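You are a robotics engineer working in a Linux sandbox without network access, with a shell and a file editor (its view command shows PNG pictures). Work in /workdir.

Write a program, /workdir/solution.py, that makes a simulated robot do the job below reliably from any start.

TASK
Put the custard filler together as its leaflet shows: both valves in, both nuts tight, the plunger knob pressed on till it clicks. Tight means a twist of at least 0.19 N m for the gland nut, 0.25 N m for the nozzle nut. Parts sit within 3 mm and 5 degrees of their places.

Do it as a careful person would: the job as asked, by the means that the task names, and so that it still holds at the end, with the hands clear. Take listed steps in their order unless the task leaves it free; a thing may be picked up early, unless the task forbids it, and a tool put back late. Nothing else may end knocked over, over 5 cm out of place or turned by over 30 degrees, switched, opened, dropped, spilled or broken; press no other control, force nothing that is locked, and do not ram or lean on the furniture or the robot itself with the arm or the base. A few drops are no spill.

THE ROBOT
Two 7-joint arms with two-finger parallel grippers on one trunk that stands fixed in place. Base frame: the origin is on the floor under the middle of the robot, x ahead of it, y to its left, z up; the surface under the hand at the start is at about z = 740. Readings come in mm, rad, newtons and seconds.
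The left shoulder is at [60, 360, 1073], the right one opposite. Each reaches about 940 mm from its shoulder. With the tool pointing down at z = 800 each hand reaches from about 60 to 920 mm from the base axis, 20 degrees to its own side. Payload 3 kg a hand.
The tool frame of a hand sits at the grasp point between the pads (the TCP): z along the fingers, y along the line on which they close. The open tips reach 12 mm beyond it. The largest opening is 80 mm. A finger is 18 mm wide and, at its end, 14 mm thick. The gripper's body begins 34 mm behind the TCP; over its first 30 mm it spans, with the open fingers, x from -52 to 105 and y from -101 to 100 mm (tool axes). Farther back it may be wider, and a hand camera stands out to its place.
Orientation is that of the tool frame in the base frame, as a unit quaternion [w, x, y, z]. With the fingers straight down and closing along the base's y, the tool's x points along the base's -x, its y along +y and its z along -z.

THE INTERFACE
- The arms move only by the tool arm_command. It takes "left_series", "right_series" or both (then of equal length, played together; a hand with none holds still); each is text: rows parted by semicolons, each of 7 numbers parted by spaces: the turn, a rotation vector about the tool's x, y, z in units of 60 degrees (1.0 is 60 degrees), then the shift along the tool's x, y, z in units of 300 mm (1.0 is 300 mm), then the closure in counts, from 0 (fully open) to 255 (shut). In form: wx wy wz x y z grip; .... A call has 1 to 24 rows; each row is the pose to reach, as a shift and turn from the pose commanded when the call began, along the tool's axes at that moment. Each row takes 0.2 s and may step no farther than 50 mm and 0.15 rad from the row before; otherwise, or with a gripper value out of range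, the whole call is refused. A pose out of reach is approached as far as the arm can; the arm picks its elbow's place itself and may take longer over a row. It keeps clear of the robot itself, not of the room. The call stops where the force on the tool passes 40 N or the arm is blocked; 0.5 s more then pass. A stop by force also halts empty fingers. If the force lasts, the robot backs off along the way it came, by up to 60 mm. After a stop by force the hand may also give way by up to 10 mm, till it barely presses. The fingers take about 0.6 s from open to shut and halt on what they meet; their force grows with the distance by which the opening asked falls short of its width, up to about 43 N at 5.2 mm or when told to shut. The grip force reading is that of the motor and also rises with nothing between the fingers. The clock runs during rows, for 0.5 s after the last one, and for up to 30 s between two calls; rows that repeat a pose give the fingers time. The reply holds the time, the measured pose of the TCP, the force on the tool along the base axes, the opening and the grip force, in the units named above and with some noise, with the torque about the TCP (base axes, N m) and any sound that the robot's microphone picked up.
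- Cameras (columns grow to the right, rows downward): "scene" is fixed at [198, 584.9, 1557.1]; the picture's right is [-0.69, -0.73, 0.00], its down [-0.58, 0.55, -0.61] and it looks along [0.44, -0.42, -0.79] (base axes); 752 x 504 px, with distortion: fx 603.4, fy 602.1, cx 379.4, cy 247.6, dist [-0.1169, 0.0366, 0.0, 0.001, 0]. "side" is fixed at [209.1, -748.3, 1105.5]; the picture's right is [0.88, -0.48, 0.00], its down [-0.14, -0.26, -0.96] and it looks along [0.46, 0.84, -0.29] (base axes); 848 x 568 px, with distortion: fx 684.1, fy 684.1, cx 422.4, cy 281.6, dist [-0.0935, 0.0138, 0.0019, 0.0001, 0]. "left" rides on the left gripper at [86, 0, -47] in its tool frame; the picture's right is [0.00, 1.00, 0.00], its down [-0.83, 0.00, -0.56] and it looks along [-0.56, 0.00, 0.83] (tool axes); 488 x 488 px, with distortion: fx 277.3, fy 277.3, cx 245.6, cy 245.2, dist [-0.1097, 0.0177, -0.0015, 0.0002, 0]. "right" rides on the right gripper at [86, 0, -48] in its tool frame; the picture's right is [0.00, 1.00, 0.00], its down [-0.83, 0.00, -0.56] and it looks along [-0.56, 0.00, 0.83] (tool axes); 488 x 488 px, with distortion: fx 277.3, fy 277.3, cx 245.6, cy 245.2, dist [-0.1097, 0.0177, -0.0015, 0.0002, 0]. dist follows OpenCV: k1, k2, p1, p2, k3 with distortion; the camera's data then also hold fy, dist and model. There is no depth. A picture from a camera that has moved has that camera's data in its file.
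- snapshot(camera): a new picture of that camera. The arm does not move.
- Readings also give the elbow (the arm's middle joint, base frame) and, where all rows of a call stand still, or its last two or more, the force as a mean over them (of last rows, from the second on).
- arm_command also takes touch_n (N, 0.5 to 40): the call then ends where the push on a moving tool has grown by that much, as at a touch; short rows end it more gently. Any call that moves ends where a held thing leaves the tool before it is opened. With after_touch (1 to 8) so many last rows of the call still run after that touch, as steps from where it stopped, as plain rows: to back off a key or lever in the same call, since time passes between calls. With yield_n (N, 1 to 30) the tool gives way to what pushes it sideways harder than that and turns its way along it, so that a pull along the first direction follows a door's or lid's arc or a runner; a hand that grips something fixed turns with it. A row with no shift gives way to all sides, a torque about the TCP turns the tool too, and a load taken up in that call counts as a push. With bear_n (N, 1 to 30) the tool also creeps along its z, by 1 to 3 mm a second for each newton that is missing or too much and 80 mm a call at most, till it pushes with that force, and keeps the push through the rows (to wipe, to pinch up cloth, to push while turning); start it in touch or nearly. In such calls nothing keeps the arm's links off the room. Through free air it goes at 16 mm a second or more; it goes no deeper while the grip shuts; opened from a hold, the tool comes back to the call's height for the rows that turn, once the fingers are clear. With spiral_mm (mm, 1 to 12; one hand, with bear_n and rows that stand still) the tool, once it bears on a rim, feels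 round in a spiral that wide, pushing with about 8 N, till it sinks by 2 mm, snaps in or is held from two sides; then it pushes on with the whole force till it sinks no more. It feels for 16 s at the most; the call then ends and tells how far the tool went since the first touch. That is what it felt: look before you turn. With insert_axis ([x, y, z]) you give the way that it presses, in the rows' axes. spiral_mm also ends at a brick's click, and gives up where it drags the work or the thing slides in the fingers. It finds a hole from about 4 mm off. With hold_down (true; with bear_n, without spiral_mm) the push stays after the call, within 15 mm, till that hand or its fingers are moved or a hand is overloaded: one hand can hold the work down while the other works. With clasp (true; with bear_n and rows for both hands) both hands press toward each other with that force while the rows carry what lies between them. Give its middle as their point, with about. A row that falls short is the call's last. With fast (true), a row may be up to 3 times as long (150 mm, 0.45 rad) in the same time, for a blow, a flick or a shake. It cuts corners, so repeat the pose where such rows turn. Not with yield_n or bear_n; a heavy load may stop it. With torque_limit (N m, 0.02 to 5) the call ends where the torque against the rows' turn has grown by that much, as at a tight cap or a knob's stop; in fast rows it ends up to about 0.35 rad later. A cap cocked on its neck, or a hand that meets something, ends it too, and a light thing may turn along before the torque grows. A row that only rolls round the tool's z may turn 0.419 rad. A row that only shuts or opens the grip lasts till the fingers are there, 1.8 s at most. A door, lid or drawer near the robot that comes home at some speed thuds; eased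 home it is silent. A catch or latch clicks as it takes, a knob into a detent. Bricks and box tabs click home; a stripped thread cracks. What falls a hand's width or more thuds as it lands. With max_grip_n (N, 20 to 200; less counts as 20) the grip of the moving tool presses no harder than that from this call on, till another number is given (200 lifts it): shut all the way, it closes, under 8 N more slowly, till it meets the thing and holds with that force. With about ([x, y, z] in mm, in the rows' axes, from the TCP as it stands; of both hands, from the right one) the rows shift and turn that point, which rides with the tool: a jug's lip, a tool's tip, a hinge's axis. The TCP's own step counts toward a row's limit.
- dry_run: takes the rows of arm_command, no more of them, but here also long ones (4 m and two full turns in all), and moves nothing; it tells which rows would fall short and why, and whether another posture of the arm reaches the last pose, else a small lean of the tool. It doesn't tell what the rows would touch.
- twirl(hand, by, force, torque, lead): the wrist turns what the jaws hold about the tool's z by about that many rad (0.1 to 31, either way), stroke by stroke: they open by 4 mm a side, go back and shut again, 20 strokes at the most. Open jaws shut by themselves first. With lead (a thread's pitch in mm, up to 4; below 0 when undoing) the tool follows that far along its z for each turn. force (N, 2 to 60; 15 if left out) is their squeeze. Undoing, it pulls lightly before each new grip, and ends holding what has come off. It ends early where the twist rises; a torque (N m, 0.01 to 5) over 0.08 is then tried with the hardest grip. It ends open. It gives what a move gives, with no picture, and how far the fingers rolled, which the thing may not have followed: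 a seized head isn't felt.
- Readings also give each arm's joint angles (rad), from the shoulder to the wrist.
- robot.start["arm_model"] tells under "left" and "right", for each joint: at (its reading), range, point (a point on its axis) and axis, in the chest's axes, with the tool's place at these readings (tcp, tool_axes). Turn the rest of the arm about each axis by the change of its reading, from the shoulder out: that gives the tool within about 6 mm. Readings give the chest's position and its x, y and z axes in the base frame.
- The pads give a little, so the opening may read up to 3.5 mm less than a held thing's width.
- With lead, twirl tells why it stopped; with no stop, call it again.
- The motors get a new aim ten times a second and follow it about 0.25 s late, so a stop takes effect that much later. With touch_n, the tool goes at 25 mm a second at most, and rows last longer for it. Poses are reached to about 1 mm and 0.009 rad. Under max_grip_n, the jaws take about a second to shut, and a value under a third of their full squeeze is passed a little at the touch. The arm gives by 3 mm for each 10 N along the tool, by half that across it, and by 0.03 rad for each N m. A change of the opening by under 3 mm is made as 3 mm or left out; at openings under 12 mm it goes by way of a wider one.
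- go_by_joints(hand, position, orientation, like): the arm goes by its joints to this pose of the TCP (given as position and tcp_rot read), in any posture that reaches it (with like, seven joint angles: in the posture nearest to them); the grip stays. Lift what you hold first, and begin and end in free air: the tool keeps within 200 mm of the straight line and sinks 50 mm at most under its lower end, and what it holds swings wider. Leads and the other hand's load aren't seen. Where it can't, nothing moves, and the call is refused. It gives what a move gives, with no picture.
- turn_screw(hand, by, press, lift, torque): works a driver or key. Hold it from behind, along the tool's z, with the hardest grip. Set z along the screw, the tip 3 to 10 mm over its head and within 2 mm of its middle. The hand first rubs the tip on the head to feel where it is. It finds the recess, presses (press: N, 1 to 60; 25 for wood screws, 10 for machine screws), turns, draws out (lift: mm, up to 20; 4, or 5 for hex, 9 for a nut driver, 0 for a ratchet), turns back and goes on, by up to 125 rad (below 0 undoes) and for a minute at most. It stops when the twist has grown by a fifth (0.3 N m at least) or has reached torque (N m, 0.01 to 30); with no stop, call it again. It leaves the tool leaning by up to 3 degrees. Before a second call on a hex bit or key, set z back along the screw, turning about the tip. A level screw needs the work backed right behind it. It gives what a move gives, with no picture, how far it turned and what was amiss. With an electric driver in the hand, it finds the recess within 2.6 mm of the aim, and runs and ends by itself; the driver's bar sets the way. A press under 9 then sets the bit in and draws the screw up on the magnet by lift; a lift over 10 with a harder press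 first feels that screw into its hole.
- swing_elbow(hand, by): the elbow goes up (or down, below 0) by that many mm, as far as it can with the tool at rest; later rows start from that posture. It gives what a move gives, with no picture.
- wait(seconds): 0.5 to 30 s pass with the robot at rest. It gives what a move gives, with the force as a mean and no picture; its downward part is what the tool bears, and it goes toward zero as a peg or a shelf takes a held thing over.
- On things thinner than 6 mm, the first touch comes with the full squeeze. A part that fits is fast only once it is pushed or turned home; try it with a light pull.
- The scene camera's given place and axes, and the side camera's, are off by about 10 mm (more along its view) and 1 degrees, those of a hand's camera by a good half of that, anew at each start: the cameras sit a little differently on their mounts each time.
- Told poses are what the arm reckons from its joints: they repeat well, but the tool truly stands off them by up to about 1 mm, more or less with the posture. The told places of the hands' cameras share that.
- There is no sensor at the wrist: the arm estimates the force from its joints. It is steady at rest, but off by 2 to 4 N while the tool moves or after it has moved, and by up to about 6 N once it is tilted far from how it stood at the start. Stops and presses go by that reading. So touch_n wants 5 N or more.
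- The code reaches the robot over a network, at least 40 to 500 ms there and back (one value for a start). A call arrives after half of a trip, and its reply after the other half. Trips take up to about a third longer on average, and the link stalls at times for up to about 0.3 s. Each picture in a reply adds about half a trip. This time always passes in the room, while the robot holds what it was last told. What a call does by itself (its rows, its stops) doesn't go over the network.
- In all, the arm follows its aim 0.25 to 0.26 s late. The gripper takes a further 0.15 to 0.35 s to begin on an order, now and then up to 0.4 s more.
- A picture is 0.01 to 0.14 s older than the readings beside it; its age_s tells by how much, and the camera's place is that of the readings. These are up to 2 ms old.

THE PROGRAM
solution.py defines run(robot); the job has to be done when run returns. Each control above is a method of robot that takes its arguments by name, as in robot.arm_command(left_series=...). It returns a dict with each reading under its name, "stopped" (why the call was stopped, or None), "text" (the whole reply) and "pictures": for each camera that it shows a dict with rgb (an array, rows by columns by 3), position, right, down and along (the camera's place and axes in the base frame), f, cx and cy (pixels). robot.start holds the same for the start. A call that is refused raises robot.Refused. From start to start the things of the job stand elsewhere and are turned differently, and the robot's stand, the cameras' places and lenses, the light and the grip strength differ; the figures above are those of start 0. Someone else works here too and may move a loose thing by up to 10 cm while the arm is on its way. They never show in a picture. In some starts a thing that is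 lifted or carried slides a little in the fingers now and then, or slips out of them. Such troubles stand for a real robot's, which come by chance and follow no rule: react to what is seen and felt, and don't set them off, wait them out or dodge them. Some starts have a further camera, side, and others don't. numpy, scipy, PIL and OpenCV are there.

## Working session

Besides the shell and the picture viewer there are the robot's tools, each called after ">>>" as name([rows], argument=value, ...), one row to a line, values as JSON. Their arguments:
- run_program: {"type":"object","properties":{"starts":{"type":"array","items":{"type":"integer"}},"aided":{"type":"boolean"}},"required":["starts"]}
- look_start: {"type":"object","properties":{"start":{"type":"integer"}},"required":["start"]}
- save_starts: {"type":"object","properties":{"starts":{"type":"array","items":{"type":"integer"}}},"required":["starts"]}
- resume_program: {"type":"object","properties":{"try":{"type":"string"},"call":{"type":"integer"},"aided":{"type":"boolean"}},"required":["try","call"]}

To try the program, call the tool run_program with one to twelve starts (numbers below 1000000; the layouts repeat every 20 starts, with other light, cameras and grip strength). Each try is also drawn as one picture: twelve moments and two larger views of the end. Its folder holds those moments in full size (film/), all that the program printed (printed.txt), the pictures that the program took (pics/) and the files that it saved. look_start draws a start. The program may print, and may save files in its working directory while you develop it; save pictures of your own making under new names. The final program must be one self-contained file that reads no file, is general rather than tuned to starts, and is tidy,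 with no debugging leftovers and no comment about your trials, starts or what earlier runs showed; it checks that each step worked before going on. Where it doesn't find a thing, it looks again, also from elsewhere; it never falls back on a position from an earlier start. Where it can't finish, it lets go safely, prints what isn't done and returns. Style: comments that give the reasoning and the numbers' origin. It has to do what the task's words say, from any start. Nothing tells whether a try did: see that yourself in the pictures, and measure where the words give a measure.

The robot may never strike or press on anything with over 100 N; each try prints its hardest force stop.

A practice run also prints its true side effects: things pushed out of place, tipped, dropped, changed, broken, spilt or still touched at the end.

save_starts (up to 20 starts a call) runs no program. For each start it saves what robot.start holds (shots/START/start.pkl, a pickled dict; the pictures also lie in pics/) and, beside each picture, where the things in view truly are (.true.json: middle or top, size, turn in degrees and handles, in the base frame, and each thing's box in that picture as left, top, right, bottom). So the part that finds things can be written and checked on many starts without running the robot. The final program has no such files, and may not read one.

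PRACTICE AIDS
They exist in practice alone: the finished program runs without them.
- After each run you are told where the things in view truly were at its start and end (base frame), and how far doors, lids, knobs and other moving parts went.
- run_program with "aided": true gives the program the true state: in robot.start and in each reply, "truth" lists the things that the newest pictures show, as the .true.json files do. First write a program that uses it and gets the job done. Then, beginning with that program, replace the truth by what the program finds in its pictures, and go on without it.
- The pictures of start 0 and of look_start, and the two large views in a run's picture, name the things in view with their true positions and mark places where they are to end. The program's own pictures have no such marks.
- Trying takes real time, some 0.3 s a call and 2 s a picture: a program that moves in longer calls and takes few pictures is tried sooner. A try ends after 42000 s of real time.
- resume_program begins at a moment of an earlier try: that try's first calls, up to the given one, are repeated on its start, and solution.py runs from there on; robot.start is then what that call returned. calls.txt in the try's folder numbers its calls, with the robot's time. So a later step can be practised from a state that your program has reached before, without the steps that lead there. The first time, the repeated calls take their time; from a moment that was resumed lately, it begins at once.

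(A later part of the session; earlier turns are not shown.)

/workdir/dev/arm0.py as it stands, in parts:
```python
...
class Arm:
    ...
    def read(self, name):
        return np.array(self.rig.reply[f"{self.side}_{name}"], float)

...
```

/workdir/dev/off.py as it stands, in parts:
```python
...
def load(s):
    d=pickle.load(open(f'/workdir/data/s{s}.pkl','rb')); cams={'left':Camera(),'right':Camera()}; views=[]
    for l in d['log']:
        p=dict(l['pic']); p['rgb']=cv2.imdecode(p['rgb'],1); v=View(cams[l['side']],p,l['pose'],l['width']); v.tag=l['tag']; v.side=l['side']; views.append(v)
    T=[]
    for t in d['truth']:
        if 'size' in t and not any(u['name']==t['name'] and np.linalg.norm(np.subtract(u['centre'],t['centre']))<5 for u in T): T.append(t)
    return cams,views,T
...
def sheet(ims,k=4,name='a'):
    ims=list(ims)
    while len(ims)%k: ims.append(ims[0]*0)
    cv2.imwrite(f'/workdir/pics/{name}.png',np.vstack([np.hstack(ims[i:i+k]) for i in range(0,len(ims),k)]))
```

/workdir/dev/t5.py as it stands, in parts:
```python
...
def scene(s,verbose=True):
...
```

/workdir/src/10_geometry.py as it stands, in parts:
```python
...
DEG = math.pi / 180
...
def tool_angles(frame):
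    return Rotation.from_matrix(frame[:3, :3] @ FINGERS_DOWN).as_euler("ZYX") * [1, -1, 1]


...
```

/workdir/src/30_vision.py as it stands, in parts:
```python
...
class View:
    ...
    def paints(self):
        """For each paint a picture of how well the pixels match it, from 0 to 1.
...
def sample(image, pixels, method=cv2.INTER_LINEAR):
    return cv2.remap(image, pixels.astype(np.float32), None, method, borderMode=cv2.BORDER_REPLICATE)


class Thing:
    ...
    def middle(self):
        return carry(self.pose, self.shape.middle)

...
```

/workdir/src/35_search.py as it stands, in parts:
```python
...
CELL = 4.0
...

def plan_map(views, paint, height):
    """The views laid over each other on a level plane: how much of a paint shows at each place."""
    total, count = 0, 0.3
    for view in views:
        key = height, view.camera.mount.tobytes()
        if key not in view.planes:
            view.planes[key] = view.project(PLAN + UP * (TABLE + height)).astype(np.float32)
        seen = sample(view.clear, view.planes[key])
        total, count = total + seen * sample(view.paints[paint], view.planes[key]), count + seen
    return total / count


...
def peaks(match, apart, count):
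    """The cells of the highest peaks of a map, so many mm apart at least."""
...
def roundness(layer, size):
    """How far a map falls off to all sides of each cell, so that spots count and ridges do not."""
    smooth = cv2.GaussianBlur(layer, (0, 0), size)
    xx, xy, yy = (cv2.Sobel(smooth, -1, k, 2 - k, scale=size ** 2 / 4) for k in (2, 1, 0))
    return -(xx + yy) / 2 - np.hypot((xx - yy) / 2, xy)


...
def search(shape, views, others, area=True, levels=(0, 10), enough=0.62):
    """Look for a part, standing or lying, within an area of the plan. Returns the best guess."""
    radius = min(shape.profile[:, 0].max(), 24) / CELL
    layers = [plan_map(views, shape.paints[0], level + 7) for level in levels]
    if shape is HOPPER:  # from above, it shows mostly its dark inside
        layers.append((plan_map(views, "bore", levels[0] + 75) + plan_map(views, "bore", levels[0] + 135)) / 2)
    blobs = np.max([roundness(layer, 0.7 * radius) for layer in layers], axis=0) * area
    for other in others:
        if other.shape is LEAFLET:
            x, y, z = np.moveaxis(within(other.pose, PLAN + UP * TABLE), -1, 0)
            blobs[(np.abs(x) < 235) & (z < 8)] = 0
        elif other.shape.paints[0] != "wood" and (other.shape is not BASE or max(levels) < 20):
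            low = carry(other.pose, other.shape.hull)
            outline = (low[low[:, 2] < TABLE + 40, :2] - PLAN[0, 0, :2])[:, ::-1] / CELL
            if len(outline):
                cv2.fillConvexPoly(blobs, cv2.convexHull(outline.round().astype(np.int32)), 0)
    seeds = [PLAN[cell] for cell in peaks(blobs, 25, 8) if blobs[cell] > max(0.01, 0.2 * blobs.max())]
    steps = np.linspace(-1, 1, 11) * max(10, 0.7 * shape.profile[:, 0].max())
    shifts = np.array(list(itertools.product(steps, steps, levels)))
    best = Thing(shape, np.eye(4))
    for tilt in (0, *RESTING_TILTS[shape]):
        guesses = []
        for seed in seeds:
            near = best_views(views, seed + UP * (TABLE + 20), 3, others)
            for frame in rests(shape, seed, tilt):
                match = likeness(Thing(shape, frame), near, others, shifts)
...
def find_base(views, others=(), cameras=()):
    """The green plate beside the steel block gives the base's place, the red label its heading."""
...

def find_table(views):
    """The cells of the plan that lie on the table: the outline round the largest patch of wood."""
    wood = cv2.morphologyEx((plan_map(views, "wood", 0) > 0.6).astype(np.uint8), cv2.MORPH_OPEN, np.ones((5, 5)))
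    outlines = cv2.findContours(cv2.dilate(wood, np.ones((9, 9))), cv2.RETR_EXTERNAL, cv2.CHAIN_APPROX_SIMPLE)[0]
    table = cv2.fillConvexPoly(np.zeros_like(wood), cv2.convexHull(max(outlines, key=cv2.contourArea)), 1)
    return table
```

```bash
cd /workdir; export OPENBLAS_NUM_THREADS=1; cat > dev/t8.py <<'E'
exec(open('/workdir/dev/t5.py').read().split("if __name__")[0])
ims=[]
for s,sh,name in eval(sys.argv[1]):
    views,things,T=scene(s)
    t=[t for t in T if t['name']==name][0]; c=np.array(t['centre'],float)
    wrong=[t for t in things if t.shape is sh][0]; print('true',c,'wrong',wrong.middle)
    i,j=int((c[0]-240)/4),int((c[1]+840)/4); radius=min(sh.profile[:,0].max(),24)/4
    table=find_table(views)
    m=plan_map(views,sh.paints[0],17) if sh is not HOPPER else (plan_map(views,'bore',75)+plan_map(views,'bore',135))/2
    b=roundness(m,.7*radius)*table
    print(b[i-3:i+4,j-3:j+4].max(),[(*PLAN[c][:2].astype(int).tolist(),round(float(b[c]),2)) for c in peaks(b,25,12)])
    im=np.dstack([m*255,m*255,m*200+55*table]).astype(np.uint8)[::-1,::-1].copy()
    cv2.circle(im,(419-j,239-i),9,(0,255,0)); cv2.circle(im,(419-int((wrong.middle[1]+840)/4),239-int((wrong.middle[0]-240)/4)),9,(255,0,255))
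    ims.append(cv2.resize(im,None,fx=1.4,fy=1.4))
sheet(ims,2)
E
python dev/t8.py "((100,PLUNGER,'pump plunger'),(105,GLAND_NUT,'gland nut'),(109,HOPPER,'custard hopper'),(114,PLUNGER,'pump plunger'))" | grep -v base
```

```text
true [452. 413. 800.] wrong [ 632.47 -512.97  744.55]
0.103920504 [(768, -520, 0.16), (696, -528, 0.13), (868, 48, 0.12), (384, -728, 0.12), (552, -232, 0.12), (896, 444, 0.1), (448, 416, 0.1), (576, 356, 0.1), (968, 120, 0.1), (820, -616, 0.1), (620, -504, 0.09), (592, -496, 0.09)]
true [560. 491. 748.] wrong [ 848.81 -844.52  760.02]
0.20325616 [(560, 484, 0.2), (996, 248, 0.11), (796, 176, 0.08), (324, 8, 0.08), (620, -608, 0.06), (828, -792, 0.05), (708, -700, 0.05), (824, 76, 0.05), (600, 68, 0.05), (324, -32, 0.05), (580, -260, 0.05), (512, -360, 0.04)]
true [736. 455. 816.] wrong [ 656.39 -746.75  763.59]
0.09328165 [(836, 68, 0.12), (720, 452, 0.09), (748, 444, 0.09), (944, 520, 0.09), (1076, 52, 0.09), (476, -648, 0.08), (824, -660, 0.07), (740, 468, 0.07), (1068, 208, 0.07), (1012, 44, 0.07), (1104, -148, 0.06), (1068, 108, 0.06)]
true [587. 206. 790.] wrong [1070.63   62.24  768.67]
0.11731815 [(820, -156, 0.17), (916, -472, 0.16), (844, -480, 0.14), (1080, 20, 0.14), (720, -508, 0.13), (828, -616, 0.12), (720, 456, 0.12), (584, 204, 0.12), (864, -520, 0.12), (860, -636, 0.11), (752, -548, 0.11), (760, -460, 0.11)]
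```

View /workdir/pics/a.png

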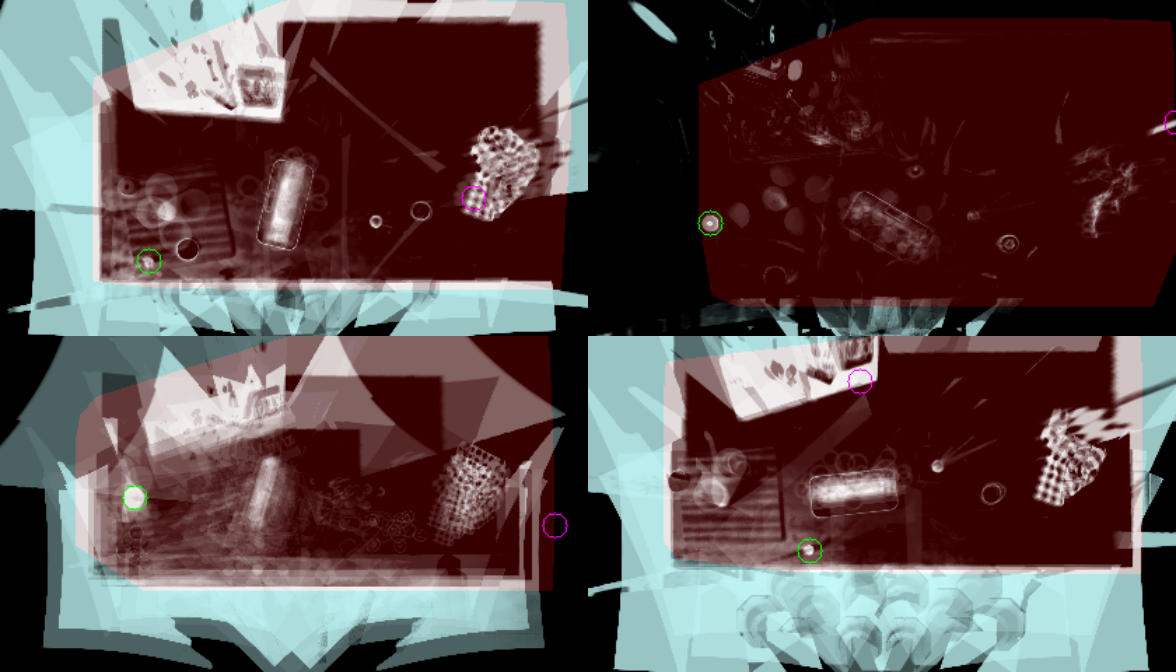

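```bash
cd /workdir; export OPENBLAS_NUM_THREADS=1; cat > dev/t8.py <<'E'
exec(open('/workdir/dev/off.py').read())
ims=[]
def disc(mm): 
    k=2*round(mm/CELL)+1; return cv2.getStructuringElement(cv2.MORPH_ELLIPSE,(k,k))
for s in range(100,120,2):
    cams,views,T=load(s)
    base=find_base(views,(),list(cams.values()))
    wood=plan_map(views,'wood',5); w2=plan_map(views,'wood',25)
    cover=sum(sample(v.clear,v.planes[(5,v.camera.mount.tobytes())]) for v in views)
    table=find_table(views)
    nw=cv2.morphologyEx((np.maximum(wood,w2)<0.35).astype(np.uint8),cv2.MORPH_OPEN,disc(22))
    im=np.dstack([wood*255,wood*255,np.maximum(wood*200,nw*table*255)]).astype(np.uint8)
    cv2.drawContours(im,cv2.findContours(table,0,1)[0],-1,(0,255,0))
    cv2.drawContours(im,cv2.findContours((cover>1.5).astype(np.uint8),0,1)[0],-1,(255,0,0))
    ims.append(im[::-1,::-1])
sheet(ims,3)
E
python dev/t8.py
```

```text
(no output)
```

View /workdir/pics/a.png

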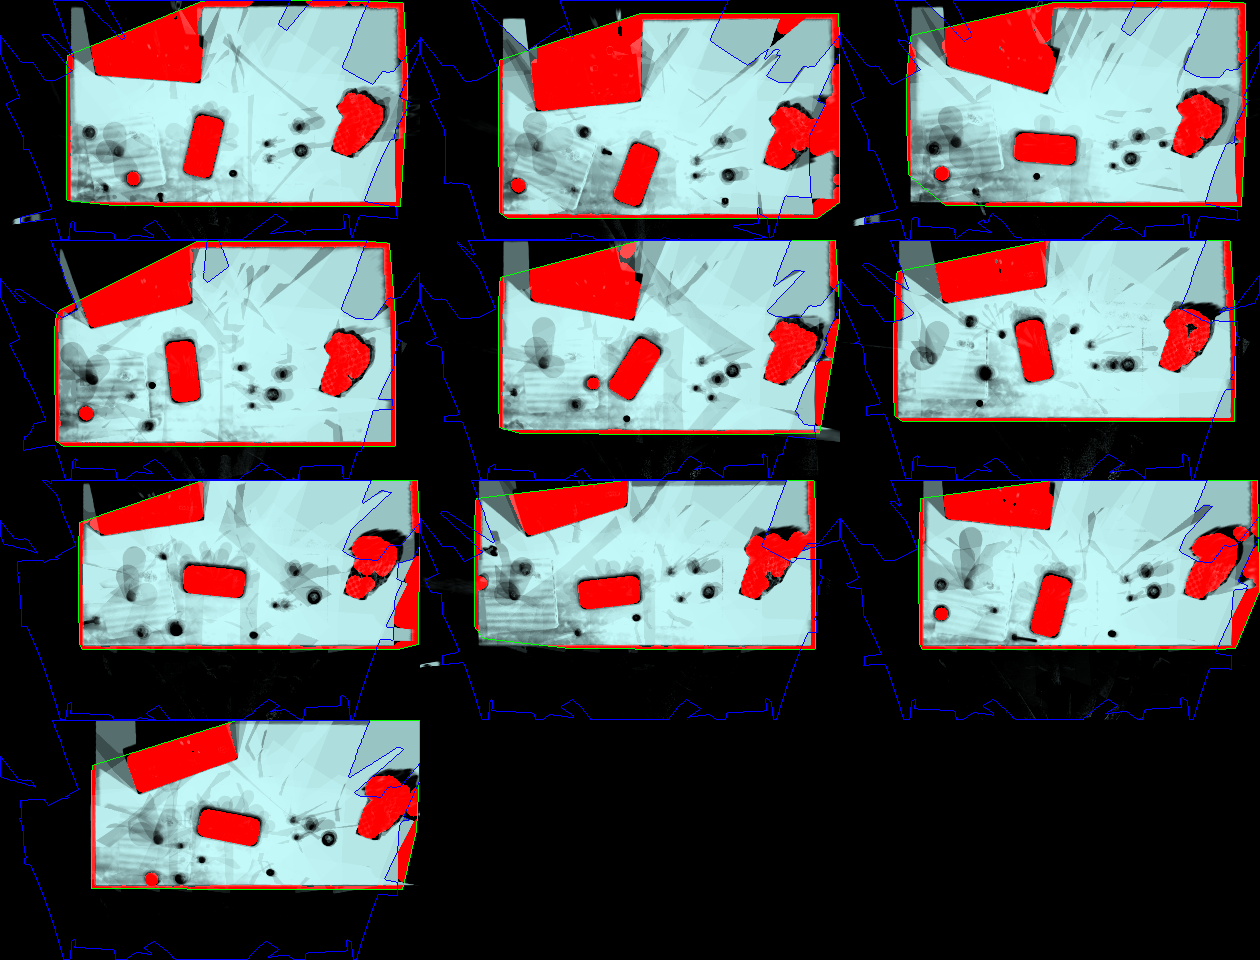

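```bash
cd /workdir; export OPENBLAS_NUM_THREADS=1; python - <<'E'
s=open('src/35_search.py').read()
s=s[:s.index('def find_table')]+'''def find_table(views):
    """Two maps: where the table's top is, and where something larger than any part covers it."""
    wood = np.maximum(plan_map(views, "wood", 5), plan_map(views, "wood", 25))
    bare = cv2.morphologyEx(np.uint8(wood > 0.6), cv2.MORPH_OPEN, disc(12))
    outlines = cv2.findContours(bare, cv2.RETR_EXTERNAL, cv2.CHAIN_APPROX_SIMPLE)[0]
    top = cv2.fillConvexPoly(np.zeros_like(bare), cv2.convexHull(max(outlines, key=cv2.contourArea)), 1)
    return top, cv2.dilate(cv2.morphologyEx(np.uint8(wood < 0.4), cv2.MORPH_OPEN, disc(36)), disc(12))
'''
s=s.replace('''def plan_map(''','''def disc(radius):
    return cv2.getStructuringElement(cv2.MORPH_ELLIPSE, (2 * round(radius / CELL) + 1,) * 2)


def plan_map(''')
s=s.replace("    radius = min(shape.profile[:, 0].max(), 24) / CELL\n","    radius = shape.profile[:, 0].max()\n")
s=s.replace("roundness(layer, 0.7 * radius)","roundness(layer, 0.75 * radius / CELL)")
s=s.replace("max(10, 0.7 * shape.profile[:, 0].max())","max(10, 0.7 * radius)")
open('src/35_search.py','w').write(s)
s=open('dev/t5.py').read()
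s=s.replace("table=find_table(views)","top,cov=find_table(views); table=cv2.dilate(top,disc(8))*(1-0.75*cov)")
open('dev/t5.py','w').write(s)
E
(python dev/t5.py $(seq 100 109) > /tmp/a.txt &  python dev/t5.py $(seq 110 119) > /tmp/b.txt; wait); cat /tmp/a.txt /tmp/b.txt | grep '!!!'; cat /tmp/a.txt /tmp/b.txt | sed 's/.* t //' | tr '\n' ' '
```

```text
5+13 6+17 5+12 6+12 6+14 6+8 5+14 6+18 6+22 6+23 5+14 6+14 5+18 6+10 6+14 6+13 6+21 6+4 6+14 6+20 
```

```bash
cd /workdir; export OPENBLAS_NUM_THREADS=1; cat > dev/t9.py <<'E'
exec(open('/workdir/dev/off.py').read())
d=pickle.load(open('/workdir/data/s101.pkl','rb'))
print({k:np.array(v).round(2).tolist() for k,v in d['model']['left'].items()})
for l in d['log']: print(l['side'][0],l['pose'][:3,3].round(),(tool_angles(l['pose'])/DEG).round(),l['q'])
E
python dev/t9.py
```

```text
Traceback (most recent call last):
  File "/workdir/dev/t9.py", line 3, in <module>
    print({k:np.array(v).round(2).tolist() for k,v in d['model']['left'].items()})
             ~~~~~~~~~~~~~~~~~^^^
numpy._core._exceptions._UFuncOutputCastingError: Cannot cast ufunc 'multiply' output from dtype('float64') to dtype('bool') with casting rule 'same_kind'
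```

```bash
cd /workdir; export OPENBLAS_NUM_THREADS=1; cat > dev/t9.py <<'E'
exec(open('/workdir/dev/off.py').read())
d=pickle.load(open('/workdir/data/s101.pkl','rb'))
print(d['model']['left']); print(d['model']['right']['axis'],d['model']['right']['range'])
for l in d['log']: print(l['side'][0],l['pose'][:3,3].round(),(tool_angles(l['pose'])/DEG).round(),l['q'])
E
python dev/t9.py
```

```text
{'at': [0.23126, -0.00995, 0.09372, 2.26456, 0.00087, 0.88767, 0.32428], 'range': [[-2.86234, 2.86234], [-1.72788, 1.72788], [-2.86234, 2.86234], [0.10472, 3.03687], [-2.86234, 2.86234], [-0.57596, 3.12414], [-3.64774, 2.07694]], 'point': [[60.0, 360.0, 0.0], [60.0, 360.0, 0.0], [57.0, 360.7, 316.0], [135.1, 334.4, 316.8], [466.7, 222.9, 138.1], [466.7, 222.9, 138.1], [550.0, 194.9, 31.0]], 'axis': [[0.0, 0.0, -1.0], [0.2292, 0.9734, 0.0], [0.0096, -0.0023, -1.0], [0.3192, 0.9477, 0.0009], [-0.7347, 0.2469, 0.6319], [0.3187, 0.9479, 0.0002], [0.0008, -0.0005, 1.0]], 'slides': [False, False, False, False, False, False, False], 'tcp': [549.9, 194.9, -69.0], 'tool_axes': [[-1.0, 0.0, 0.0008], [0.0, 1.0, 0.0005], [-0.0008, 0.0005, -1.0]]}
[[0.0, 0.0, 1.0], [-0.0876, 0.9962, 0.0], [-0.0007, -0.0001, 1.0], [-0.1042, 0.9946, 0.0], [0.8039, 0.0842, -0.5888], [-0.1043, 0.9945, -0.0003], [-0.0013, -0.0004, -1.0]] [[-2.86234, 2.86234], [-1.72788, 1.72788], [-2.86234, 2.86234], [0.10472, 3.03687], [-2.86234, 2.86234], [-0.57596, 3.12414], [-3.64774, 2.07694]]
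l [ 560.  442. 1021.] [-90. -25.  -0.] [ 0.05 -0.06 -0.09  2.3  -0.55  0.96 -1.28]
l [ 670.  371. 1021.] [-150.  -25.    0.] [ 0.04  0.1  -0.05  2.2  -0.45  0.5  -2.26]
l [ 600.  222. 1021.] [-90. -25.   0.] [ 0.3   0.17  0.07  1.98 -0.45  1.2  -0.99]
l [ 654.   46. 1021.] [-130.  -25.   -0.] [ 0.41  0.41  0.2   1.68 -0.59  1.1  -1.38]
l [ 529.   59. 1026.] [-40. -20.  -0.] [ 0.47  0.28  0.12  1.77 -0.07  1.44 -0.08]
l [ 557.  330. 1039.] [ -0. -10.  -0.] [ 0.18 -0.02 -0.13  2.14  0.01  1.19  0.05]
l [715.  17. 947.] [15.  0. -0.] [ 0.51  0.72 -0.04  1.32  0.02  1.09  0.73]
l [726.  80. 943.] [-55.   5.  -0.] [ 0.24  0.64  0.19  1.51 -0.08  0.93 -0.53]
l [741.  31. 944.] [175. -25.  -0.] [ 0.12  0.66  0.41  1.62 -0.72  0.58 -2.29]
r [ 560. -443. 1021.] [ 90. -25.  -0.] [ 0.04 -0.06 -0.08  2.3  -0.55  0.95 -1.27]
r [ 670. -371. 1020.] [150. -25.   0.] [ 0.04  0.1  -0.04  2.19 -0.45  0.5  -2.26]
r [ 599. -222. 1021.] [ 90. -25.  -0.] [ 0.3   0.17  0.07  1.99 -0.45  1.2  -0.98]
r [ 652.  -45. 1021.] [130. -25.   0.] [ 0.41  0.41  0.21  1.69 -0.59  1.09 -1.39]
r [ 530.  -59. 1027.] [ 40. -20.   0.] [ 0.47  0.28  0.13  1.77 -0.07  1.44 -0.08]
r [ 557. -330. 1039.] [ -0. -10.  -0.] [ 0.18 -0.02 -0.12  2.14  0.01  1.19  0.06]
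r [712.  39. 947.] [-11.  -0.  -0.] [ 0.56  0.84 -0.01  1.12  0.01  1.19  0.73]
r [730. -24. 943.] [59.  5. -0.] [ 0.3   0.73  0.21  1.36 -0.11  0.99 -0.52]
r [741.  26. 945.] [-171.  -25.   -0.] [ 0.2   0.74  0.42  1.49 -0.72  0.64 -2.32]
```

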